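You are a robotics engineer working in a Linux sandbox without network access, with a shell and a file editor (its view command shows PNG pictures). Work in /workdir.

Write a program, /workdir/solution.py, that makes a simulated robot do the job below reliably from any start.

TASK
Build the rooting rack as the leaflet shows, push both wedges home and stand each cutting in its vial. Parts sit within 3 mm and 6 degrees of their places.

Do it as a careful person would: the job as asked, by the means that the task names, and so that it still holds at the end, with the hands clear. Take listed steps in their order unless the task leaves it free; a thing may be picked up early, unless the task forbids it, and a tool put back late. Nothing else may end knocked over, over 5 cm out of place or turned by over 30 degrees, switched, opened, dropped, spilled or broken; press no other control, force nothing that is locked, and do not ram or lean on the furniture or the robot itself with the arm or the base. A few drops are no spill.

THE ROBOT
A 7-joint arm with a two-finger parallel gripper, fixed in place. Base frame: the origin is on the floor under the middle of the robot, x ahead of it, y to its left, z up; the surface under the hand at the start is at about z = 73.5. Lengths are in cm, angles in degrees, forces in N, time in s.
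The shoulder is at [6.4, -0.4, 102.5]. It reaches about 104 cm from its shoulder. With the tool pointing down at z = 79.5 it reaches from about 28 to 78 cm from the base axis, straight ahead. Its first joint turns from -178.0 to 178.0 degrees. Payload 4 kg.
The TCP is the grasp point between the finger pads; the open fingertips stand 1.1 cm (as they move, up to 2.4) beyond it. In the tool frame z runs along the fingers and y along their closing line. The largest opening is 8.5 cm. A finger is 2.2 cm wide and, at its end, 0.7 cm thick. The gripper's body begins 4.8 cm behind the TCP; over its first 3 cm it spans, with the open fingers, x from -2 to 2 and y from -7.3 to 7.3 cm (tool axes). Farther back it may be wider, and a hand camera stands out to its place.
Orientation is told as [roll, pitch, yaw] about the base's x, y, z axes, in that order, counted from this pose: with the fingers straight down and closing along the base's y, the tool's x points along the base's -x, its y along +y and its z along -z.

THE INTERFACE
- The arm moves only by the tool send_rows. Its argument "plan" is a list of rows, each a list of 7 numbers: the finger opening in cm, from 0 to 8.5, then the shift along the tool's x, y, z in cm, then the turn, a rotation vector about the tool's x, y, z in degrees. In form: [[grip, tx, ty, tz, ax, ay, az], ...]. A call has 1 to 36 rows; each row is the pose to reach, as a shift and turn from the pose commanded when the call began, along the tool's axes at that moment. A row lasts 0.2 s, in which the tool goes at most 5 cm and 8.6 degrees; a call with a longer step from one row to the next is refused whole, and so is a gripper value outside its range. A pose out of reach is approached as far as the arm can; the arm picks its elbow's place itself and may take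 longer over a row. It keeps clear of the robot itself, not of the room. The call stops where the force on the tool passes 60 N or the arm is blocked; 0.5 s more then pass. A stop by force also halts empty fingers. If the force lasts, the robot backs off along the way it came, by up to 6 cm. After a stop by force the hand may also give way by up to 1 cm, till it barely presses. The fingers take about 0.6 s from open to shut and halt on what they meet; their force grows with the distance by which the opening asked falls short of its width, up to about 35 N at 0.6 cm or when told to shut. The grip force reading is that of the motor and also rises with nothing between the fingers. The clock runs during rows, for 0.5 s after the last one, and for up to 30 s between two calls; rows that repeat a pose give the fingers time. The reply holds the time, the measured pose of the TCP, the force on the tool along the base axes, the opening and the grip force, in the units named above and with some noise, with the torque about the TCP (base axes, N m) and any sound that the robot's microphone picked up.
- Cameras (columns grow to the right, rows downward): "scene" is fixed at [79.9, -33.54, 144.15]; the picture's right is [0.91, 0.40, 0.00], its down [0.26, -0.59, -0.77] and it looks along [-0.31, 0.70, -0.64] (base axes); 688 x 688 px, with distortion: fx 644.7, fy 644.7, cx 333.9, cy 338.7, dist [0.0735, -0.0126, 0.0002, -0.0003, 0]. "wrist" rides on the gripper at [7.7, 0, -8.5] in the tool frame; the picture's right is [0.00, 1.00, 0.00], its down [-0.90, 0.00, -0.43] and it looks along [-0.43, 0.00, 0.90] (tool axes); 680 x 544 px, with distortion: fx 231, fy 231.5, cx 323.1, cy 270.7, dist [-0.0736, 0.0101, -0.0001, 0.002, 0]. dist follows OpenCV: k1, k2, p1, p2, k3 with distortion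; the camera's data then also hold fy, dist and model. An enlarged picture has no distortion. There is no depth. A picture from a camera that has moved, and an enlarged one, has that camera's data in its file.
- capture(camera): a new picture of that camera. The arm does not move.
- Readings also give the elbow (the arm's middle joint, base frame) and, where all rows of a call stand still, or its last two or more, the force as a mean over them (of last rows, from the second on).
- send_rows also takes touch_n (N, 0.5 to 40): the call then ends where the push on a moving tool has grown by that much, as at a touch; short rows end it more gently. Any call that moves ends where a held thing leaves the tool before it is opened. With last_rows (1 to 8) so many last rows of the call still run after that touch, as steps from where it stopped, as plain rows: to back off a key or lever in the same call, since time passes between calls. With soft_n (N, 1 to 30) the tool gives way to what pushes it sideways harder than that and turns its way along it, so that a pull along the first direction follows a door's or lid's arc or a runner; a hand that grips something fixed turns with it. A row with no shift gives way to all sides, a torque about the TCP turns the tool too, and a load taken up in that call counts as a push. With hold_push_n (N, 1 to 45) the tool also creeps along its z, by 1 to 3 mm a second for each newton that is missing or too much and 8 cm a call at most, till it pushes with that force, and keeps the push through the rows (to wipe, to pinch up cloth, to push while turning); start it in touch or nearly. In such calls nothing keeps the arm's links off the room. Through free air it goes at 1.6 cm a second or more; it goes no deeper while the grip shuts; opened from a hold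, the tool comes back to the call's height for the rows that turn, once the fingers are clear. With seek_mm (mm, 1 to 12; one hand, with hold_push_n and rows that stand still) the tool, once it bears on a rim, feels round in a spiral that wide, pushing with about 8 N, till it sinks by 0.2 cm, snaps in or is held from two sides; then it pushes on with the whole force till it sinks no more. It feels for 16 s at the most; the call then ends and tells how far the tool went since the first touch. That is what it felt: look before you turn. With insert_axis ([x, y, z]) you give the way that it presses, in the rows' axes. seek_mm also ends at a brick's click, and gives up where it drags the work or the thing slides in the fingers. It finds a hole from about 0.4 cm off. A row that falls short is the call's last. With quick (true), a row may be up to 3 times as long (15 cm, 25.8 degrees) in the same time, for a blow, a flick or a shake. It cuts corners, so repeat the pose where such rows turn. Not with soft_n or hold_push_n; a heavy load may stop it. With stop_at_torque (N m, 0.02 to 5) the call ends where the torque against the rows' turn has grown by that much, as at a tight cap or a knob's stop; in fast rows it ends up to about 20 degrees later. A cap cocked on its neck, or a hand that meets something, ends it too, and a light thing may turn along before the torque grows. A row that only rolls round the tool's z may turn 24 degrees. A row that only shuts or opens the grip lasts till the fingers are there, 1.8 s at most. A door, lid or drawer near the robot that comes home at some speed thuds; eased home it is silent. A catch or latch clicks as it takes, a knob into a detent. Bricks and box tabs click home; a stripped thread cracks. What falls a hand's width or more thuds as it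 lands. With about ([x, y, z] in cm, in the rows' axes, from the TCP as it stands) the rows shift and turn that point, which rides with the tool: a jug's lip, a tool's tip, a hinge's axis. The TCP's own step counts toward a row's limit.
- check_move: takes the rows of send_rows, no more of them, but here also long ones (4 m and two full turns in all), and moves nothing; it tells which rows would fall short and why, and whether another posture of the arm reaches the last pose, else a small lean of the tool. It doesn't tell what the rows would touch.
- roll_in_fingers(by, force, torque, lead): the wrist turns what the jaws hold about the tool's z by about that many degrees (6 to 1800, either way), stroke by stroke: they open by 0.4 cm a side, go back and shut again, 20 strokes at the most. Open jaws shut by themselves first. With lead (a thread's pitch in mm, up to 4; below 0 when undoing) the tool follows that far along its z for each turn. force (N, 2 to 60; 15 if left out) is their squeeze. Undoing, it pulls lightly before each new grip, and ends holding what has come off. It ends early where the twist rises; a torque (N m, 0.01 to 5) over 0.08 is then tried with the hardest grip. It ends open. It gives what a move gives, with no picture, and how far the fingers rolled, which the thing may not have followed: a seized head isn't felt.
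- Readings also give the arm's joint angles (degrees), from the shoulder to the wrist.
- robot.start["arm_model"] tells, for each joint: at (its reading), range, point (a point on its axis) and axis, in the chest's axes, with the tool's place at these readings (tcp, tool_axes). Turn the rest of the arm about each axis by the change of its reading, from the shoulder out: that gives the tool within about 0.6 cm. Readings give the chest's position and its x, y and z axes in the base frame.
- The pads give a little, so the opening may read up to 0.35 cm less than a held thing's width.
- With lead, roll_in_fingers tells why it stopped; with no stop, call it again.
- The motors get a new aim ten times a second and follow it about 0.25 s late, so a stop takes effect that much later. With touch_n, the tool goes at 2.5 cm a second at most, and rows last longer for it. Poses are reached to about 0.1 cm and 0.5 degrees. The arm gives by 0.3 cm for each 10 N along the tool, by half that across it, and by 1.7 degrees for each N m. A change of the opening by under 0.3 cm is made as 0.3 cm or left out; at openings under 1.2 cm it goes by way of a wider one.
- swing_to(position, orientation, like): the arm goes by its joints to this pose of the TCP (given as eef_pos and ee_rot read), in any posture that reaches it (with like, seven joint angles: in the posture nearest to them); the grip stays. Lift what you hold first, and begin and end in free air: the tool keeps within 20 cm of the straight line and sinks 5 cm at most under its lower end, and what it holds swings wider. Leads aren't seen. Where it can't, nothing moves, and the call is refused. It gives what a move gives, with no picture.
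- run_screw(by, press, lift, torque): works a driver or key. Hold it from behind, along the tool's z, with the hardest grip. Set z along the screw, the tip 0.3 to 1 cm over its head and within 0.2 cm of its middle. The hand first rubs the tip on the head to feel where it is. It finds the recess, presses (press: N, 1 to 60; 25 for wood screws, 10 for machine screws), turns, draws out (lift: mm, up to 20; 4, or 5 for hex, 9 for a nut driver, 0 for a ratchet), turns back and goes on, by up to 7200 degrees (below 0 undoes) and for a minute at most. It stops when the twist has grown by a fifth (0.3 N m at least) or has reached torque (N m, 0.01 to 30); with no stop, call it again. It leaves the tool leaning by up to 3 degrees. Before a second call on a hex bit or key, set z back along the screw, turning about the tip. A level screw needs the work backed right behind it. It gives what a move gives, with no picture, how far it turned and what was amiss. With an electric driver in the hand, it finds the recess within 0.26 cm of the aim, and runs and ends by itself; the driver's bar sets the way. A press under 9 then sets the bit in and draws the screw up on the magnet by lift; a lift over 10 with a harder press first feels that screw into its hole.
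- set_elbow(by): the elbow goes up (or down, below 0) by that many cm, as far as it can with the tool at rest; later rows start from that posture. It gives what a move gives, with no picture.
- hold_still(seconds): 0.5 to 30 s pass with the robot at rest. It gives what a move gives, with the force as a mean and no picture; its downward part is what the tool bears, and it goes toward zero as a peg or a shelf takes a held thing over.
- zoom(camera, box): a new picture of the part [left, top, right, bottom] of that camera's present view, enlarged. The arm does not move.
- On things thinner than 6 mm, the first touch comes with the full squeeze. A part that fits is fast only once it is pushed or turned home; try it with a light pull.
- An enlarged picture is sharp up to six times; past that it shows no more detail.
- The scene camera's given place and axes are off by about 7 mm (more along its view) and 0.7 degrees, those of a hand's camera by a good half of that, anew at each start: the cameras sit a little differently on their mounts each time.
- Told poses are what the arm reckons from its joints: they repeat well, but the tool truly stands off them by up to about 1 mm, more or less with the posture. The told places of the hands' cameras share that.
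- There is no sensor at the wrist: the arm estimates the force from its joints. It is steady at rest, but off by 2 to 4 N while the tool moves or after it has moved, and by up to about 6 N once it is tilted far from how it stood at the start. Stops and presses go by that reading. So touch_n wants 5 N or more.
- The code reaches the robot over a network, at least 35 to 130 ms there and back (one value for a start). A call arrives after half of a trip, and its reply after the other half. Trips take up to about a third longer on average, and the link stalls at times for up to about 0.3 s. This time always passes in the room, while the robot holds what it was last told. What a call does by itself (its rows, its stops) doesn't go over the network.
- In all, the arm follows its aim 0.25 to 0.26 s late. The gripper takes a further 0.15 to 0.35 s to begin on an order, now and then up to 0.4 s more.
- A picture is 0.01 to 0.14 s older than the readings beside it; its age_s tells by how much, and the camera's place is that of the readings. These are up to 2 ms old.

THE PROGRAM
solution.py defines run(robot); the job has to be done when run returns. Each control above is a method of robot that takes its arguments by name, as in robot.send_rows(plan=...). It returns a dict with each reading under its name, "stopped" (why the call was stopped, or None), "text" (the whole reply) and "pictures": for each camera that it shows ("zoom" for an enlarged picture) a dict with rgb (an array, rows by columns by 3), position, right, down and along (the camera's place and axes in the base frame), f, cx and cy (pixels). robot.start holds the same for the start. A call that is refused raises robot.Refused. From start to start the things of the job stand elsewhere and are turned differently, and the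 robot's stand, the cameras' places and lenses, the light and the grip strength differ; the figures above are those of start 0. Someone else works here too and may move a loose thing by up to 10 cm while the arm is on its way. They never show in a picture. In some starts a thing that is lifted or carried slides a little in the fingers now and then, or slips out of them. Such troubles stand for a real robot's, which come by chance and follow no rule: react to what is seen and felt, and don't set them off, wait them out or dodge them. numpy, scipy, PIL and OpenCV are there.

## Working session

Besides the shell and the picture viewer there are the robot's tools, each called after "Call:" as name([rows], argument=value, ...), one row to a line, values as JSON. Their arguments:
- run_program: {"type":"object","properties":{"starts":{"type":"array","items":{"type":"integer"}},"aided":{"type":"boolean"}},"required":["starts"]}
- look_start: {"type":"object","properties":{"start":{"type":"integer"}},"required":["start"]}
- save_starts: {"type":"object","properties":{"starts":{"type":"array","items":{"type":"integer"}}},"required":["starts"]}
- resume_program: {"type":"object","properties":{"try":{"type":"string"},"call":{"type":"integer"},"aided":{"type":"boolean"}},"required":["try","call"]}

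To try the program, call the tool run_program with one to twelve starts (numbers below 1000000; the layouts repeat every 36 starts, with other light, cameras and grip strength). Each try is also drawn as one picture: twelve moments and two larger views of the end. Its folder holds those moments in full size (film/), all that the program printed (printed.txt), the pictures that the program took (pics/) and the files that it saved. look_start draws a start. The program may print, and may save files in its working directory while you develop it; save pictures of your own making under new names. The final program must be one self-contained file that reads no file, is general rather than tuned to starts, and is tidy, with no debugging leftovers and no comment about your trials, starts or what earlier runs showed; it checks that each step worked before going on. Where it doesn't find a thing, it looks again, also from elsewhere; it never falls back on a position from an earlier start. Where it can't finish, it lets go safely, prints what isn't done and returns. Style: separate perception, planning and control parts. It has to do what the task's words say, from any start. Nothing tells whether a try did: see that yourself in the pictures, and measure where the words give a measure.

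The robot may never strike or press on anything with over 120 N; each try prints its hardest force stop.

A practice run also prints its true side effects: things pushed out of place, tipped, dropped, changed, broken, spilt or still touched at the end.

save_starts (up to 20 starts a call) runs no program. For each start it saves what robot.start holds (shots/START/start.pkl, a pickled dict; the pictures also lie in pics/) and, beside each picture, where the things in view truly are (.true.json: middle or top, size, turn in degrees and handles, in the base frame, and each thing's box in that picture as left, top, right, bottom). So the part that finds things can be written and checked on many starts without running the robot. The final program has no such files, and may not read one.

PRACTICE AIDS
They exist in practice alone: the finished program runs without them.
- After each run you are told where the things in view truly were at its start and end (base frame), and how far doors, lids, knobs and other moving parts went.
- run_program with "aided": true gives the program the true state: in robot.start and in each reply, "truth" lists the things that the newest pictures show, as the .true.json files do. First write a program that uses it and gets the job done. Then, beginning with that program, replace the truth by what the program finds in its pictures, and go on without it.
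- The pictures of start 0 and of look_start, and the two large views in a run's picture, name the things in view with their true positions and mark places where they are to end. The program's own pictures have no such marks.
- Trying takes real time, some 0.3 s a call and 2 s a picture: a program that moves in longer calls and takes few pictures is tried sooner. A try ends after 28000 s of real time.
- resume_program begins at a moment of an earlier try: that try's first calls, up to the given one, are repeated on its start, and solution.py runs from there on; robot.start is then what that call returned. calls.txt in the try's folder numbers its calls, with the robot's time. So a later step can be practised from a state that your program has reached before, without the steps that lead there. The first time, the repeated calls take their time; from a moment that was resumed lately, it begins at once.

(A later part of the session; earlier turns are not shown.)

```bash
cd /workdir; ls; wc -l src/*.py solution.py; ls runs | tail -20; ps aux | grep -v grep | grep -i python | head
```

```text
dev
exp
log.txt
pics
runs
shots
solution.py
src
src_054
src_055
src_056
src_061
src_065
src_066
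src_068
src_072
src_073
start0
view
   232 src/00_geometry.py
   113 src/10_kit.py
   220 src/12_kinds.py
   172 src/20_fitting.py
    72 src/22_board.py
   303 src/24_finding.py
    56 src/26_leaflet.py
    83 src/30_kinematics.py
   102 src/32_paths.py
   370 src/34_transfers.py
   152 src/40_control.py
   242 src/50_scout.py
   357 src/60_job.py
  2474 solution.py
  4948 total
073_start3117
073_start3154
073_start3193
073_start3228
074_start26
074_start27
074_start28
074_start29
074_start30
074_start31
074_start32
074_start33
074_start34
074_start35
076_start28
076_start31
076_start3268
076_start3271
076_start3304
076_start3307
```

```bash
cd /workdir; cat src/00_geometry.py src/10_kit.py src/12_kinds.py
```

```text
"""Builds the rooting rack: cheeks, slate, top rail, wedges, vials and cuttings, in that order.

Lengths are in cm and angles in degrees. Poses are 4 x 4 matrices in the board frame: its origin
lies on the work board under the middle of the rack, x runs along the rack to the right, y away
from the robot and z up.
"""
import itertools
from contextlib import suppress
from dataclasses import dataclass, field, replace
from functools import cached_property, lru_cache

import cv2
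import numpy as np
from numpy.linalg import inv, norm
from scipy import ndimage
from scipy.signal import find_peaks
from scipy.sparse.csgraph import dijkstra
from scipy.spatial.transform import Rotation

# ==================================================================================================
# Geometry
# ==================================================================================================

X, Y, Z = np.eye(3)


def unit(v):
    v = np.asarray(v, float)
    return v / (norm(v, axis=-1, keepdims=True) + 1e-12)


def rigid(rotation=np.eye(3), position=(0, 0, 0)):
    pose = np.eye(4)
    pose[:3, :3], pose[:3, 3] = rotation, position
    return pose


def shift(*position):
    return rigid(position=np.ravel(position))


def turn(axis, angle):
    return rigid(Rotation.from_rotvec(unit(axis) * angle, degrees=True).as_matrix())


def twist(step):
    """The pose for a shift and a rotation vector, six numbers in all; or poses for rows of them."""
    step = np.asarray(step, float)
    pose = np.tile(np.eye(4), (*step.shape[:-1], 1, 1))
    pose[..., :3, :3] = Rotation.from_rotvec(step[..., 3:], degrees=True).as_matrix()
    pose[..., :3, 3] = step[..., :3]
    return pose


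def untwist(pose):
    return np.r_[pose[:3, 3], Rotation.from_matrix(pose[:3, :3]).as_rotvec(degrees=True)]


def frame(position, z, x):
    """The pose with the given z axis whose x axis comes nearest to the given one."""
    z = unit(z)
    x = unit(x - z * np.dot(z, x))
    return rigid(np.c_[x, np.cross(z, x), z], position)


def apply(pose, points):
    return np.asarray(points, float) @ pose[:3, :3].T + pose[:3, 3]


def heading(angle):
    return np.array([np.cos(np.radians(angle)), np.sin(np.radians(angle)), 0.0])


def bearing(v):
    return np.degrees(np.arctan2(v[1], v[0]))


def wrapped(angle):
    return (angle + 180) % 360 - 180


def angle_between(a, b):
    return np.degrees(np.arccos(np.clip(np.dot(unit(a), unit(b)), -1, 1)))


def gap(a, b):
    """The distance and the angle between two poses."""
    step = untwist(inv(a) @ b)
    return norm(step[:3]), norm(step[3:])


class Solid:
    """A box, or a cylinder about its own z axis."""

    def __init__(self, pose, half, is_round=False):
        self.pose, self.half, self.is_round = pose, np.asarray(half, float), is_round

    def moved(self, pose):
        return Solid(pose @ self.pose, self.half, self.is_round)

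    def swollen(self, by):
        return Solid(self.pose, self.half + by, self.is_round)

    @cached_property
    def inverse(self):
        return inv(self.pose)

    def distance(self, points):
        """Signed distance of points from the surface."""
        q = np.abs(apply(self.inverse, points))
        if self.is_round:
            out = np.stack([np.hypot(q[..., 0], q[..., 1]), q[..., 2]], -1) - self.half[1:]
        else:
            out = q - self.half
        return norm(np.maximum(out, 0), axis=-1) + np.minimum(out.max(-1), 0)

    def hides(self, eye, points):
        """Which of the points (one to a row) lie behind this solid as seen from the eye."""
        rays, to_centre = points - eye, self.pose[:3, 3] - eye
        hidden = (np.maximum(rays @ to_centre, 0) ** 2 >= np.einsum("ij,ij->i", rays, rays)
                  * (to_centre @ to_centre - self.half @ self.half))
        origin, half = apply(self.inverse, eye), self.half - 0.03
        ray = rays[hidden] @ self.inverse[:3, :3].T + 1e-9
        a, b = (-half - origin) / ray, (half - origin) / ray
        enter, leave = np.minimum(a, b).max(1), np.maximum(a, b).min(1)
        if self.is_round:
            square = (ray[:, :2] ** 2).sum(1)
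            nearest = -(ray[:, :2] @ origin[:2]) / square
            room = nearest ** 2 - (origin[:2] @ origin[:2] - half[0] ** 2) / square
            chord = np.where(room > 0, np.sqrt(np.abs(room)), -1)
            enter, leave = np.maximum(enter, nearest - chord), np.minimum(leave, nearest + chord)
        hidden[hidden] = (enter < leave) & (enter < 1) & (leave > 0)
        return hidden

    def skin(self, spacing):
        """Points spread over the surface."""
        ticks = [np.linspace(-h, h, int(np.ceil(2 * h / spacing)) + 1) for h in self.half]
        if self.is_round:
            count = max(6, int(2 * np.pi * self.half[0] / spacing) + 1)
            ring = self.half[0] * heading_fan(count)
            points = np.vstack([ring + z * Z for z in ticks[2]] + [ticks[2][[0, -1], None] * Z])
        else:
            points = np.stack(np.meshgrid(*ticks), -1).reshape(-1, 3)
            points = points[(np.abs(points) > self.half - 1e-6).any(1)]
        return apply(self.pose, points)


def heading_fan(count):
    return np.array([heading(a) for a in np.arange(count) * 360 / count])


def moved(solids, pose):
    return [solid.moved(pose) for solid in solids]


def distance_from(solids, points):
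    return np.min([solid.distance(points) for solid in solids], 0)


def box(x, y, z):
    """A box between the given (low, high) bounds."""
    bounds = np.array([x, y, z], float)
    return Solid(shift(bounds.mean(1)), np.abs(bounds[:, 1] - bounds[:, 0]) / 2)


def post(radius, z, x=0.0, y=0.0):
    return Solid(shift(x, y, np.mean(z)), (radius, radius, (z[1] - z[0]) / 2), True)


def span(half):
    return -half, half


PIECE = 7  # points to a piece of edge


def line(a, b, length=1.2):
    """A straight edge cut into pieces of about the given length, without its very ends."""
    a, b = np.asarray(a, float), np.asarray(b, float)
    count, end = max(1, round(norm(b - a) / length)), min(0.2, 0.15 / norm(b - a))
    return a + np.linspace(end, 1 - end, count * PIECE).reshape(count, PIECE, 1) * (b - a)


def circle(radius, z, x=0.0, y=0.0, count=12):
    return (radius * heading_fan(count * PIECE) + (x, y, z)).reshape(count, PIECE, 3)


def outline(corners, length=1.2):
    return np.vstack([line(a, b, length) for a, b in zip(corners, np.roll(corners, -1, 0))])


def rectangle(x, y, z, length=1.2):
    corners = [(x[0], y[0], z), (x[1], y[0], z), (x[1], y[1], z), (x[0], y[1], z)]
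    return outline(np.array(corners), length)


def prism(corners, half_depth, length=1.2):
    """The edges of a flat figure extruded to both sides by the vector half_depth."""
    corners = np.array(corners, float)
    return np.vstack([outline(corners + half_depth, length), outline(corners - half_depth, length)]
                     + [line(c - half_depth, c + half_depth, length) for c in corners])


def block(x, half_y, z, length=0.6):
    """The edges of a box."""
    corners = (x[0], 0, z[0]), (x[1], 0, z[0]), (x[1], 0, z[1]), (x[0], 0, z[1])
    return prism(corners, half_y * Y, length)


@dataclass
class Shape:
    """A rigid thing in its own frame."""
    edges: np.ndarray                            # pieces of its sharp edges
    solids: list                                 # the room that it takes up
    rods: list = field(default_factory=list)     # (radius, from z, to z) of its round sides
    opaque: list = None                          # the solids that hide things; all, if not given

    def __post_init__(self):
        self.opaque = self.solids if self.opaque is None else self.opaque
        self.skin = np.vstack([solid.skin(0.7) for solid in self.solids])

    def pieces(self, eye):
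        """The edges and, as seen from the eye, the contours of the round sides."""
        pieces, away = [self.edges], norm(eye[:2])
        for radius, low, high in self.rods:
            if away > 1.2 * radius:
                for side in span(np.degrees(np.arccos(radius / away))):
                    foot = radius * heading(bearing(eye) + side)
                    pieces.append(line(foot + low * Z, foot + high * Z, 0.7))
        return np.vstack(pieces)


# ==================================================================================================
# The kit and the hand
# ==================================================================================================

BOARD_HEIGHT = 74.4                    # over the floor, roughly; it is measured at the start
BOARD_X, BOARD_Y, TABLE_Z = (-44, 44), (-23.5, 9), -0.9
BASE_TOP, RAIL_SEAT, RAIL_TOP, SOCKET_FLOOR = 2.0, 8.0, 9.0, 0.8
MORTISE_X, SOCKETS_X, SLOT_Y = 13.8, (-9.6, -3.2, 3.2, 9.6), -3.5
VIAL_RADIUS, VIAL_LENGTH, TUBE_TOP = 1.4, 11.0, 5.4
RINGS = list(itertools.product((-31.0, -23.5), (-7.5, -16.0)))
TUBES = list(itertools.product((23.5, 32.0), (-7.5, -16.0)))
CHEEK_RESTS = (shift(-22.5, 1.5, 1.36), shift(22.5, 1.5, 1.36))
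SLATE_REST, RAIL_REST = shift(-33.5, 2.5, 0.4), shift(0, -17.5, 1.2)


def pierced_top(half_width, z):
    """The top edges that the base and the rail share: outline, mortises and round holes."""
    return np.vstack([rectangle(span(17), span(half_width), z, 2.0)]
                     + [rectangle((x - 0.64, x + 0.64), span(1.64), z) for x in span(MORTISE_X)]
                     + [circle(1.46, z, x, count=10) for x in SOCKETS_X])


def mirrored(half_profile):
    return [(0, y, z) for y, z in half_profile] + [(0, -y, z) for y, z in half_profile[::-1]]


BASE = Shape(np.vstack([pierced_top(4.5, BASE_TOP),
                        rectangle(span(4.54), (SLOT_Y - 0.29, SLOT_Y + 0.29), BASE_TOP)]),
             [box(span(17), span(4.5), (0, BASE_TOP))])
FIXTURES = Shape(
    np.vstack([circle(r, 1.2, x, y, 8) for x, y in RINGS for r in (1.48, 2.0)]
              + [circle(r, TUBE_TOP, x, y, 8) for x, y in TUBES for r in (1.1, 1.7)]),
    [post(2.0, (0, 1.2), x, y) for x, y in RINGS]
    + [post(1.7, (0, TUBE_TOP), x, y) for x, y in TUBES]
    + [box((x - 1.7, x + 1.7), (-1.3, 4.3), (0, 1.2)) for x in span(22.5)]
    + [box((-39.05, -27.95), (1.3, 3.7), (0, 1.2))]
    + [box((x - 0.5, x + 0.5), (-20.7, -14.3), (0, 1.2)) for x in span(6.4)])

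# Origins: a cheek's amid its lower shoulders, a cutting's under its collar, the others' underneath.
CHEEK = Shape(
    np.vstack([prism(mirrored([(2.67, 0.03), (2.67, 5.97)]), 0.57 * X, 0.9),
               prism(mirrored([(1.6, -1), (1.6, 0)]), 0.6 * X, 0.6),
               prism(mirrored([(1.6, 6), (1.6, 8.6)]), 0.6 * X, 0.6),
               prism(mirrored([(0.64, 7), (0.64, 7.86)]), 0.6 * X, 0.6),
               rectangle(span(0.45), span(1.45), 8.75, 0.6)]),
    [box(span(0.6), span(2.7), (0, 6)), box(span(0.6), span(1.6), (-1.15, 8.75))],
    opaque=[box(span(0.58), span(2.68), (0.02, 5.98)), box(span(0.6), span(1.6), (-1, 8.6))])
SLATE = Shape(block(span(4.5), 0.25, (0, 4), 0.9), [box(span(4.5), span(0.25), (0, 4))])
LETTERING = box(span(3.6), span(0.25), (2.0, 3.1))  # on both faces
UPSIDE_DOWN = shift(4 * Z) @ turn(Y, 180)
RAIL = Shape(np.vstack([pierced_top(2.5, 1.0), rectangle(span(17), span(2.5), 0.0, 2.0)]),
             [box(span(17), span(2.5), (0, 1))])
WEDGE_HEAD = box((-2.2, -0.4), span(0.6), (0, 2))
WEDGE = Shape(
    np.vstack([block((-2.18, -0.42), 0.58, (0.02, 1.98)), block((-0.4, 2.0), 0.6, (0, 0.8)),
               outline(np.array(mirrored([(0.4, 0.2), (0.4, 0.6)])) + 2.2 * X, 0.6)]),
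    [WEDGE_HEAD, box(span(2.2), span(0.6), (0, 0.8))],
    opaque=[WEDGE_HEAD.swollen(-0.02), box((-0.5, 2.0), span(0.6), (0, 0.8)),
            box((1.9, 2.2), span(0.4), (0.2, 0.6))])
VIAL = Shape(
    np.vstack([circle(r, z)
               for r, z in ((1.4, 11), (1.2, 11), (1.08, 10.89), (1.08, 0.4), (1.4, 0.2))]),
    [post(VIAL_RADIUS, (0, VIAL_LENGTH))], [(1.4, 0.2, 11), (1.08, 0.4, 10.89)], [])
VIAL_ENDS = Shape(np.vstack([VIAL.edges, circle(1.2, 0)]), VIAL.solids, [], [])
END_FOR_END = shift(VIAL_LENGTH * Z) @ turn(Y, 180)
CORK = [post(1.45, (0, 1.3)), post(1.35, (1.2, 1.4)), post(1.05, (-0.9, 0))]
STEM = post(0.2, (-5, 5.2))
LEAF_FAN = [box(span(2.2), span(0.7), (3.2, 6.0)), box(span(1.2), span(0.7), (6.0, 7.9))]
CUTTING = Shape(
    np.vstack([circle(r, z) for r, z in ((1.35, 1.4), (1.45, 1.3), (1.45, 0), (0.93, -1))]),
    [*CORK, STEM, *LEAF_FAN],
    [(1.45, 0, 1.3), (1.05, -0.88, 0), (0.2, -4.8, -1), (0.2, 1.4, 3.0)], [*CORK, STEM])
LEAFLET = Shape(rectangle(span(21), (0, 29.7), 0.0, 2.5), [box(span(21), (-0.5, 29.7), (-0.8, 0))])
LEAFLET_LEAN = shift(0, 0, -0.3) @ turn(X, 60)

PAD_LENGTH = 3.75
FINGERS_DOWN = np.diag([-1.0, 1.0, -1.0])   # the tool's axes at zero roll, pitch and yaw


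def fingertip(opening):
    """How far the fingertips stand beyond the TCP; the fingers swing on links."""
    return np.sqrt(5.715 ** 2 - (opening / 2 - 0.52) ** 2) - 3.28


def link(a, b, half_width, half_thickness):
    a, b = np.array(a, float), np.array(b, float)
    return Solid(frame((a + b) / 2, b - a, X), (half_width, half_thickness, norm(b - a) / 2 + 0.5))


@lru_cache(maxsize=None)
def hand_solids(opening):
    """The hand in the tool frame, pads first."""
    tip, half = fingertip(opening), opening / 2
    crank = np.interp(opening, (0, 4, 8.5), (5.7, 6.3, 6.3)), -6.3 - 0.29 * opening
    finger = [box(span(1.1), (half, half + 0.7), (tip - PAD_LENGTH, tip)),
              box(span(0.75), (half + 0.7, half + 1.35), (tip - 4.2, tip - 0.65)),
              box(span(1.4), (half + 0.15, half + 2.5), (tip - 5.6, tip - 3.9)),
              link((0, half + 2.5, tip - 5), (0, *crank), 1.7, 0.65),
              link((0, half + 0.75, tip - 4.6), (0, 1.27, -7.9), 1.95, 0.6),
              link((0, 3.5, -8.6), (0, *crank), 0.6, 0.8)]
    return [part.moved(turn(Z, side)) for part in finger for side in (0, 180)] + [
        box(span(1.5), span(2.6), (-7, -4.8)), box(span(1.5), span(4.2), (-10.2, -6.8)),
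        post(3.8, (-24, -10.1)), box((-5.7, -3.4), span(1.4), (-12.5, -8.2)),
        box((3.5, 8), span(4.8), (-17.7, -13.9)), box((3.5, 7), span(0.7), (-13.3, -10.2)),
        box((6.2, 9.9), span(1.4), (-11.7, -8.1))]


@lru_cache(maxsize=None)
def hand_skin(opening):
    return np.vstack([solid.skin(0.6 if k < 4 else 1.5)
                      for k, solid in enumerate(hand_solids(opening))])


@dataclass
class Pinch:
    """A place on a part where two opposite faces can be gripped."""
    centre: tuple
    across: np.ndarray
    width: float
    depths: tuple       # how far past the centre the fingertips may reach, best first
    cost: float = 0.0


@dataclass(eq=False)
class Kind:
    """A sort of part: its shape, its colours, how it comes to rest and where it can be held."""
    name: str
    shape: Shape
    colours: list       # (colour, the solids of that colour)
    rests: list         # poses on level ground, up to a shift and a turn about the vertical
    pinches: list
    turns: int = 1      # so many turns about its own z axis look alike; 0 for any
    slack: tuple = 0, 0  # how far it strays from such a rest: height, tilt
    is_soft: bool = False
    oddities: tuple = ()  # further rests that it may be found in, but is never put down in


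def lying(axis, angle, height):
    return shift(0, 0, height) @ turn(axis, angle)


def all_round(z, width, depths, cost=0.0):
    return [Pinch((0, 0, z), heading(angle), width, depths, cost) for angle in range(0, 180, 15)]


CHEEKS = Kind("cheek", CHEEK, [("wood", CHEEK.solids)], [lying(Y, 90, 0.6)],
              [Pinch((0, 0, 6.4), X, 1.2, (1.2,)), Pinch((0, 0, 7.8), Y, 3.2, (1.3, 0.5), 1.0),
               Pinch((0, 0, 5.0), Y, 5.4, (1.0, 0.3, -0.2), 1.5)], 2)
SLATES = Kind("slate", SLATE, [("slate", [SLATE.solids[0].swollen(0.2)])],
              [np.eye(4), lying(X, 90, 0.25), lying(Y, 90, 4.5), lying(Y, -90, 4.5)],
              [*(Pinch((x, 0, 3.0), Y, 0.5, (1.1,), 0.3 * abs(x)) for x in (0, -2, 2)),
               *(Pinch((x, 0, 1.0), Y, 0.5, (1.1,), 5.0) for x in (0, -2, 2)),
               Pinch((0, 0, 2.0), Z, 4.0, (0.0, -0.4, -0.63, -0.92), 2.0)])
RAILS = Kind("top rail", RAIL, [("wood", RAIL.solids)], [np.eye(4)],
             [Pinch((x, 0, 0.5), Y, 5.0, (0.9, 0.3), 0.4 * abs(x)) for x in (0, -2, 2)], 2)
WEDGES = Kind("wedge", WEDGE, [("walnut", WEDGE.solids)],
              [np.eye(4), lying(X, 90, 0.6), lying(X, -90, 0.6), lying(Y, -90, 2.2)],
              [Pinch((-1.75, 0, 1.2), Y, 1.2, (0.8, 0.4, 0.0)),
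               Pinch((-0.9, 0, 1.3), Y, 1.2, (0.2,), 1.5),
               *(Pinch((x, 0, 0.6), Y, 1.2, (0.3, 0.0), 2.0) for x in (-1, 0, 1, 1.8)),
               Pinch((0, 0, 0.6), X, 4.4, (0.35, 0.2), 3.0),
               Pinch((-1.3, 0, 1), Z, 2.0, (0.2, -0.42), 2.0),
               Pinch((-1.0, 0, 1), Z, 2.0, (0.2, -0.2), 2.0)],
              oddities=(lying(Y, 180, 2.0), lying(Y, 153.4, 1.6)))
VIALS = Kind("vial", VIAL, [("glass", VIAL.solids)], [np.eye(4), lying(X, 90, VIAL_RADIUS)],
             [*all_round(9.8, 2.8, (1.1, 0.5)), *all_round(6.5, 2.8, (1.0, 0.5), 2.0),
              *all_round(2.6, 2.8, (0.8,), 4.0)], 0)
CUTTINGS = {
    colour: Kind(f"{colour} cutting", CUTTING, [(colour, LEAF_FAN), ("wood", CORK)],
                 [lying(X, 96, 1.55)],
                 all_round(1.3, 2.9, (0.7, 0.4))
                 + [Pinch((x, 0, 0.2), Z, 2.45, (-0.35,), 3.0 + abs(x)) for x in (0, -0.5, 0.5)],
                 0, (0.15, 8), True, (shift(TUBE_TOP * Z),))
    for colour in ("purple", "green", "red", "yellow")}
FAN_ON_EDGE = lying(Y, 80, 1.55)    # how a cutting that was taken out of a tube can be laid down


@dataclass(eq=False)
class Part:
    kind: Kind
    pose: np.ndarray = None     # None while its whereabouts are unknown
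    fitted: bool = False        # whether it is in its place in the rack
    hints: tuple = ()           # poses near which it may be, while it is lost
    evidence: float = 0.0       # how much speaks for it lying this way round and not the other

    def lose(self):
        self.pose, self.hints = None, (self.pose,)

    @property
    def is_in_tube(self):
        return self.kind.is_soft and self.pose[2, 2] > 0.8

    @property
    def is_light(self):
        """Whether a finger that brushes it only shoves it aside."""
        return self.kind is WEDGES or self.kind.is_soft and not self.is_in_tube

    @property
    def solids(self):
        return [] if self.pose is None else moved(self.kind.shape.solids, self.pose)

    @property
    def hiders(self):
        return [] if self.pose is None else moved(self.kind.shape.opaque, self.pose)

    @property
    def points(self):
        return apply(self.pose, self.kind.shape.skin)


@dataclass
class Seat:
    """A place in the rack."""
    name: str
    kind: Kind
    pose: np.ndarray
    entry: np.ndarray           # from where the part is let go back to where it starts to go in
    mouths: list                # the points to watch as it goes in, in the part's frame
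    short: tuple = 0, 0, 0      # from its place to where it is let go, if it is pressed home after
    part: Part = None           # the part that sits in it

    def poses(self, base):
        count = self.kind.turns or 24
        return np.array([base @ self.pose @ turn(Z, 360 * k / count) for k in range(count)])

    def goals(self, base):
        return self.poses(base @ shift(self.short))

    def miss(self, base, pose):
        """How far the middle of a part at this pose is from its place, and how far it is turned."""
        middle = self.kind.shape.skin.mean(0) * Z
        distance = norm(apply(pose, middle) - apply(base @ self.pose, middle))
        if self.kind.turns:
            return distance, min(gap(goal, pose)[1] for goal in self.poses(base))
        return distance, angle_between(pose[:3, 2], Z)

    def takes(self, base, pose):
        distance, angle = self.miss(base, pose)
        return distance < 0.35 + 1.35 * norm(self.short) and angle < 6


def rack_seats(leaf_order):
    """The rack's places in the leaflet's order."""
    sides = (("left", -1), ("right", 1))
    return [
        *(Seat(f"{name} cheek", CHEEKS, shift(side * MORTISE_X, 0, BASE_TOP), 1.15 * Z, [2 * Z])
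          for name, side in sides),
        Seat("slate", SLATES, shift(0, SLOT_Y, SOCKET_FLOOR), (BASE_TOP - SOCKET_FLOOR) * Z,
             [2 * Z]),
        Seat("top rail", RAILS, shift(0, 0, RAIL_SEAT), 2.75 * Z,
             [x * X + 2 * Z for x in span(MORTISE_X)]),
        *(Seat(f"{name} wedge", WEDGES, shift(side * 14.0, 0, RAIL_TOP) @ turn(Z, 90 + 90 * side),
               0.9 * side * X, [-X], 1.7 * side * X) for name, side in sides),
        *(Seat(f"vial {k + 1}", VIALS, shift(x, 0, SOCKET_FLOOR), (RAIL_TOP - SOCKET_FLOOR) * Z,
               [11 * Z]) for k, x in enumerate(SOCKETS_X)),
        *(Seat(f"{colour} cutting", CUTTINGS[colour], shift(x, 0, SOCKET_FLOOR + VIAL_LENGTH),
               4.8 * Z, [Z]) for colour, x in zip(leaf_order, SOCKETS_X))]


ABOVE_VIALS = 12.5  # the height at which the hand passes over everything loose
BLANKET = box(span(70), (-70, 32), (-5, ABOVE_VIALS - 2.8))
OFF_TABLE = [box(span(70), (-60, -26.2), span(30)), box((52, 70), span(60), span(30)),
             box((-70, -52), span(60), span(30))]


class Bench:
    """What is known of the things on the table."""

    GROUND = [box(BOARD_X, BOARD_Y, (-3, 0)), box(span(70), (-25, 70), (-5, TABLE_Z))]
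    FENCE = [box(span(5), (-30, 70), (-5, 90)).moved(shift(x, 0, 0)) for x in span(74)]

    def __init__(self):
        self.base, self.leaflet, self.reference = np.eye(4), None, None
        self.brush = 0.0    # by so much the fingers may brush light, loose things
        self.parts = [*(Part(CHEEKS, rest) for rest in CHEEK_RESTS), Part(SLATES, SLATE_REST),
                      Part(RAILS, RAIL_REST), *map(Part, [WEDGES] * 2 + [VIALS] * 4),
                      *map(Part, CUTTINGS.values())]

    def of(self, kinds):
        return [part for part in self.parts if not kinds or part.kind in kinds]

    def loose(self, *kinds):
        return [part for part in self.of(kinds) if not part.fitted]

    def known(self, *kinds):
        return [part for part in self.loose(*kinds) if part.pose is not None]

    def fitted(self, *kinds):
        return [part for part in self.of(kinds) if part.fitted]

    def lost(self):
        """The parts to look for, the plainest to see first."""
        return sorted((part for part in self.parts if part.pose is None),
                      key=lambda part: (part.kind is VIALS, part.kind is WEDGES))

    def accept(self, seat, part):
        part.pose = min(seat.poses(self.base), key=lambda pose: gap(pose, part.pose)[1])
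        part.fitted, seat.part = True, part

    def rack(self, *without):
        return [*moved(BASE.solids, self.base),
                *(solid for part in self.fitted() if part not in without for solid in part.solids)]

    def rack_top(self):
        """The parts into which the next part goes, as one shape."""
        pieces = [(part.kind.shape, part.pose) for part in self.fitted(CHEEKS, RAILS, VIALS)]
        pieces += [] if self.fitted(RAILS) else [(BASE, self.base)]
        return Shape(np.vstack([apply(pose, shape.edges) for shape, pose in pieces]),
                     [solid for shape, pose in pieces for solid in moved(shape.opaque, pose)])

    def move_rack(self, by):
        self.base = by @ self.base
        for part in self.fitted():
            part.pose = by @ part.pose

    def clutter(self, *without):
        """Everything else that stands about; glass, which topples, gets a wider berth."""
        return [*self.FENCE, *FIXTURES.solids, *moved(LEAFLET.solids, self.leaflet),
                *(solid.swollen(0.4 if part.kind is VIALS else -self.brush * part.is_light)
                  for part in self.loose() if part not in without for solid in part.solids)]

    def solids(self, *without):
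        return [*self.GROUND, *self.rack(*without), *self.clutter(*without)]

    def obstacles(self, *without):
        """What a travelling hand avoids; loose things may have been moved to anywhere."""
        return [BLANKET, *self.solids(*without)]

    def hiders(self, *without):
        return [*moved(BASE.solids, self.base), *FIXTURES.solids,
                *(solid for part in self.parts if part not in without for solid in part.hiders)]
```

```bash
cd /workdir; cat src/20_fitting.py src/22_board.py src/26_leaflet.py
```

```text
# ==================================================================================================
# Perception: pictures and edge fitting
# ==================================================================================================

class View:
    """A picture with its camera, and the hand as it stood then."""

    def __init__(self, picture, camera, reading):
        self.rgb = np.asarray(picture["rgb"], np.float32)
        self.size = np.array(self.rgb.shape[1::-1])
        self.focal = np.array([picture["f"], picture.get("fy", picture["f"])])
        self.centre = np.array([picture["cx"], picture["cy"]]) - 0.5
        self.distortion = picture.get("dist", np.zeros(5))
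        axes = Rotation.from_matrix(np.c_[picture["right"], picture["down"], picture["along"]])
        self.told = rigid(axes.as_matrix(), picture["position"]), told_tool(reading)
        self.name, self.opening = camera, round(reading["grip_width"], 1)
        self.camera, self.tool = self.told

    def locate(self, board, mount_error):
        """Puts the view into the board frame."""
        self.camera, self.tool = inv(board) @ self.told[0] @ mount_error, inv(board) @ self.told[1]
        return self

    def silhouette(self, solids):
        mask = np.zeros(self.rgb.shape[:2], np.uint8)
        for solid in solids:
            local = apply(inv(self.camera), solid.skin(1.5))
            local = local[(local[:, 2] > 1) & (norm(local[:, :2], axis=1) < 2.3 * local[:, 2])]
            if len(local):
                cv2.fillConvexPoly(mask, cv2.convexHull(np.int32(np.rint(self.pixels(local)))), 1)
        return mask

    @property
    def eye(self):
        return self.camera[:3, 3]

    def pixels(self, local):
        """Where points given in the camera's axes appear."""
        k1, k2, p1, p2, k3 = self.distortion
        xy = np.clip(local[..., :2] / np.maximum(local[..., 2:], 1e-3), -2.5, 2.5)
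        x, y = xy[..., 0], xy[..., 1]
        r2 = x * x + y * y
        radial = 1 + r2 * (k1 + r2 * (k2 + r2 * k3))
        return np.stack([x * radial + 2 * p1 * x * y + p2 * (r2 + 2 * x * x),
                         y * radial + 2 * p2 * x * y + p1 * (r2 + 2 * y * y)],
                        -1) * self.focal + self.centre

    def project(self, points):
        return self.pixels(apply(inv(self.camera), points))

    def shows(self, points, hiders=()):
        """Which points lie inside the picture, and neither behind the hand nor behind a hider."""
        local = apply(inv(self.camera), points)
        uv = self.pixels(local)
        seen = (local[..., 2] > 2) & (uv > 3).all(-1) & (uv < self.size - 4).all(-1)
        hand = hand_solids(self.opening)
        if self.name == "wrist":  # it sees all that is between the fingers, and not its own housing
            hand = hand_solids(self.opening + 0.4)[:-4]
        for solid in [*(solid.swollen(0.08) for solid in moved(hand, self.tool)), *hiders]:
            seen[seen] = ~solid.hides(self.eye, points[seen])
        return seen


def told_tool(reading):
    rotation = Rotation.from_euler("xyz", reading["ee_rot"], degrees=True).as_matrix()
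    return rigid(rotation @ FINGERS_DOWN, reading["eef_pos"])


def sample(image, uv):
    """The image's values at the given pixels."""
    flat = np.asarray(uv, np.float32).reshape(-1, 2)
    padded = np.resize(flat, (-(-len(flat) // 1024), 1024, 2))
    values = cv2.remap(image, padded, None, cv2.INTER_LINEAR, borderMode=cv2.BORDER_REPLICATE)
    return values.reshape(padded.size // 2, -1)[:len(flat)].reshape(uv.shape[:-1] + image.shape[2:])


def visible_pieces(view, shape, pose, hiders=()):
    """The pieces of a shape's edges that a view shows in full."""
    pieces = shape.pieces(apply(inv(pose), view.eye))
    probes = apply(pose, pieces[:, ::3])
    seen = view.shows(probes, [*hiders, *moved(shape.opaque, pose)]).all(1)
    ends = view.project(probes)
    return pieces[seen & (norm(ends[:, 0] - ends[:, -1], axis=1) > 1.5)]


REACH = 40      # samples to either side of a model edge
CONTRAST = 7.0  # grey levels of an edge that is just plain to see


def scan_edges(view, curves, x, spread):
    """Looks for the picture's edges across each model piece.

    Gives how each piece moves with the parameters and, for each place across it, where the nearest
    edge is and how plain; all in samples, whose size in pixels comes last.
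    """
    uv = view.pixels(curves(x))
    normal = unit(np.gradient(uv, axis=1)[..., ::-1] * (1, -1))
    rate = np.stack([((view.pixels(curves(x + step)) - uv) * normal).sum(-1).mean(1) / 1e-3
                     for step in 1e-3 * np.eye(len(x))], 1)
    size = np.maximum(0.6, 2.5 * norm(rate * spread, axis=1) / REACH)
    across = size[:, None, None] * np.arange(-REACH, REACH + 1)
    profile = sample(view.rgb, uv[:, :, None] + normal[:, :, None] * across[..., None]).mean(1)
    slope = 3.0 * norm(ndimage.gaussian_filter1d(profile, 1.5, axis=1, order=1), axis=2)
    before, after = np.roll(slope, 1, 1), np.roll(slope, -1, 1)
    peak = ((slope > before) & (slope >= after) & (slope > 0.5 * CONTRAST)
            & (slope > 0.3 * ndimage.maximum_filter1d(slope, 11, axis=1)))
    peak[:, [0, -1]], slope[:, [0, -1]] = True, 0
    place = np.arange(-REACH, REACH + 1) + np.clip(
        0.5 * (before - after) / (before - 2 * slope + after - 1e-9), -0.5, 0.5)
    nearest = tuple(ndimage.distance_transform_edt(~peak, (1e3, 1), False, True))
    plain = slope ** 2 / (slope ** 2 + CONTRAST ** 2)
    return rate / size[:, None], place[nearest], plain[nearest], size


def align(sightings, spread, guesses=120, rounds=3, trust=3.0):
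    """Finds the parameters that lay model edges on the pictures' edges.

    A sighting is a view and a function from the parameters to edge pieces in that camera's axes.
    The parameters are expected within about their spread of zero; the more trust in that, the less
    they follow weak evidence. Gives them, and the share of the pieces that an edge supports.
    """
    spread, random = np.asarray(spread, float), np.random.default_rng(0)
    x, support = np.zeros(len(spread)), 0.0
    for narrow in 0.3 ** np.arange(rounds):
        scans = [scan_edges(view, curves, x, spread * narrow)
                 for view, curves in sightings]
        rate, place, plain, _ = (np.concatenate(column) for column in zip(*scans))
        rows, prior = np.arange(len(rate)), np.diag(trust / spread ** 2)
        moments = (rate[:, :, None] * rate[:, None, :]).reshape(len(rate), -1)
        steps = random.normal(size=(guesses if narrow == 1 else 12, len(x))) * spread * narrow
        steps[0] = 0
        for width in (7, 5, 4, 3, 2, 1.6, 1.6, 1.6):
            offset = steps @ rate.T
            at = np.clip(np.rint(offset).astype(int) + REACH, 0, 2 * REACH)
            miss = place[rows, at] - offset
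            weight = plain[rows, at] * np.exp(-0.5 * (miss / width) ** 2)
            stiffness = (weight @ moments).reshape(-1, len(x), len(x)) + prior
            pull = (weight * miss) @ rate - (x + steps) @ prior
            steps += np.linalg.solve(stiffness, pull[..., None])[..., 0]
        best = np.argmax(weight.sum(1) - 0.5 * (((x + steps) / spread) ** 2).sum(1))
        x, support = x + steps[best], weight[best].mean()
    return x, support


def fit_pose(views, shape, pose, spread, hiders=(), axes=None, **search):
    """Refines a shape's pose; gives it with its support, which is NaN if too little is in view.

    The spread is the expected error along and about the axes of the pose `axes`, which by default
    is the shape's own. A zero holds that freedom still.
    """
    axes, spread = pose if axes is None else axes, np.asarray(spread, float)
    free = np.eye(6)[spread > 0]

    def posed(x):
        return axes @ twist(x @ free) @ inv(axes) @ pose

    def sighting(view, pieces):
        return view, lambda x: apply(inv(view.camera) @ posed(x), pieces)

    shown = [(view, visible_pieces(view, shape, pose, hiders)) for view in views]
    sightings = [sighting(view, pieces) for view, pieces in shown if len(pieces)]
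    if sum(len(pieces) for _, pieces in shown) < 8:
        return pose, np.nan
    x, support = align(sightings, spread[spread > 0], **search)
    return posed(x), support


def best_fit(fits):
    """The first of several (pose, support), unless a later one is clearly better."""
    return max(enumerate(fits), key=lambda fit: np.nan_to_num(fit[1][1]) - 0.06 * bool(fit[0]))[1]


# ==================================================================================================
# Perception: the work board and the wrist camera's true mount
# ==================================================================================================

def greenness(rgb):
    """A hue measure that shade leaves alone: high on the board and on glass, low on wood."""
    return np.log((rgb[..., 1] + 6) / (rgb[..., 0] + 6))


def ground_grid(x, y, z, cell):
    xs, ys = np.arange(x[0], x[1] + 1e-6, cell), np.arange(y[0], y[1] + 1e-6, cell)
    return np.stack([*np.meshgrid(xs, ys), np.full((len(ys), len(xs)), float(z))], -1)


def guess_board(views):
    """The board's rough pose in the robot's frame, from its pattern of green and wood."""
    cell, best = 0.8, (-np.inf, None)
    ground = ground_grid((-60, 140), (-130, 130), BOARD_HEIGHT + 1, cell)
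    maps = []
    for view in views:
        seen, hue = view.shows(ground), sample(greenness(view.rgb), view.project(ground))
        local = [cv2.blur(np.float32(a), (21, 21)) for a in (hue * seen, seen)]
        maps.append(np.clip(hue - local[0] / (local[1] + 1e-3), -0.12, 0.12) * seen)
    evidence, patch = np.float32(sum(maps)), ground_grid(span(52), span(52), 0.5, cell)
    wood = [*BASE.solids, box(span(17), (-20, -15), (0, 2)), *FIXTURES.solids]
    plan = np.where(box(BOARD_X, BOARD_Y, span(2)).distance(patch) < 0, 1.0, -1.0)
    plan[np.min([solid.distance(patch) for solid in wood], 0) < 0] = -1.0
    plan = np.float32(plan - cv2.blur(plan, (21, 21)))
    middle = (len(plan) - 1) / 2
    for yaw in range(0, 360, 2):
        spin = cv2.getRotationMatrix2D((middle, middle), -yaw, 1)
        match = cv2.filter2D(evidence, -1, cv2.warpAffine(plan, spin, plan.shape))
        match[ground @ heading(yaw + 90) < 30] = -np.inf  # the rack faces the robot
        at = np.unravel_index(np.argmax(match), match.shape)
        if match[at] > best[0]:
            best = match[at], shift(*ground[at][:2], BOARD_HEIGHT) @ turn(Z, yaw)
    return best[1]


LANDMARKS = Shape(np.vstack([BASE.edges, FIXTURES.edges, apply(RAIL_REST, pierced_top(2.5, 1.0))]),
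                  [*BASE.solids, *FIXTURES.solids, RAIL.solids[0].moved(RAIL_REST),
                   *(s.moved(rest) for rest in CHEEK_RESTS for s in CHEEK.solids)])


def calibrate(views):
    """Fits the board's pose and the camera's mount at once, to wrist views from all round.

    Gives the correction to either, and the support.
    """
    def corrections(x):
        return twist(np.r_[x[:3], 0, 0, x[3]]), twist(x[4:])

    def sighting(view, pieces):
        def curves(x):
            board, mount = corrections(x)
            return apply(inv(view.camera @ mount) @ board, pieces)
        return view, curves

    shown = [(view, visible_pieces(view, LANDMARKS, np.eye(4))) for view in views]
    x, support = align([sighting(view, pieces) for view, pieces in shown if len(pieces)],
                       [0.4] * 10, guesses=30, rounds=4)
    return *corrections(x), support


def scene_mount(views):
    """The correction to the scene camera's pose; the board's edges repeat, hence many guesses."""
    seen, _ = best_fit(
        fit_pose(views, LANDMARKS, shift(x, y, 0), (0.9, 0.9, 0.9, 0.6, 0.6, 0.6), rounds=4)
        for x in (0, -1.4, 1.4, -2.8, 2.8) for y in (0, -2, 2))
    return inv(seen @ views[0].camera) @ views[0].camera


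# ==================================================================================================
# Perception: the leaflet
# ==================================================================================================

LEAF_HUES = {"purple": (-0.3, 0.45), "green": (0.45, -0.4), "red": (-0.8, 0), "yellow": (0, -0.8)}


def find_leaflet(views, reference):
    """The leaflet's pose, from where its lower rim parts paper from table, and the support."""
    def rim(margin):
        return np.array([(x, -margin, 0) for x in range(-20, 21, 4)]
                        + [(x, y, 0) for x in span(21 + margin) for y in range(1, 14, 3)])

    poses = np.array([shift(x, y, 0) @ turn(Z, yaw) @ LEAFLET_LEAN for x, y, yaw in
                      itertools.product(range(-20, 21), range(9, 24), range(-30, 31, 3))])
    inside, outside, votes = carried(poses, rim(-0.8)), carried(poses, rim(0.9)), 0
    for view in views:
        wood = colour_map(view, "wood", reference)
        contrast = sample(wood, view.project(outside)) - sample(wood, view.project(inside))
        votes += (contrast * view.shows(inside) * view.shows(outside)).sum(1)
    pose = poses[np.argmax(votes)]
    return fit_pose(views, LEAFLET, pose, (0.6, 0.6, 0.1, 0.5, 0, 1.5),
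                    axes=frame(pose[:3, 3], Z, pose[:3, 0]))


def drawn_leaves(views, leaflet):
    """The hue of each plant in the drawing of the finished rack, from left to right."""
    points = apply(leaflet, ground_grid(span(6), (6.6, 8.6), 0, 0.08))
    copies = [sample(view.rgb, view.project(points)) for view in views if view.shows(points).all()]
    if not copies:
        return []
    light = np.log(np.median(copies, 0) + 4)
    ink = (np.percentile(light, 80, axis=(0, 1)) - light).max(2).clip(0) ** 2
    amount, tint = (ndimage.gaussian_filter1d(layer.sum(0), 5, axis=0)
                    for layer in (ink, ink[..., None] * np.diff(light, axis=2)))
    plants, _ = find_peaks(amount, prominence=0.1 * amount.max())
    return tint[plants] / amount[plants, None]


def read_leaflet(views, leaflet):
    """The order of the leaves' colours; None if it is unclear.

    The hues are judged against each other, so that a colour cast does not matter.
    """
    def pattern(hues):
        return unit(np.ravel(hues - np.mean(hues, 0)))

    seen = drawn_leaves(views, leaflet)
    if len(seen) != len(LEAF_HUES):
        return None
    match = {order: pattern(seen) @ pattern([LEAF_HUES[colour] for colour in order])
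             for order in itertools.permutations(LEAF_HUES)}
    runner_up, best = sorted(match, key=match.get)[-2:]
    return best if match[best] > max(0.85, match[runner_up] + 0.05) else None
```

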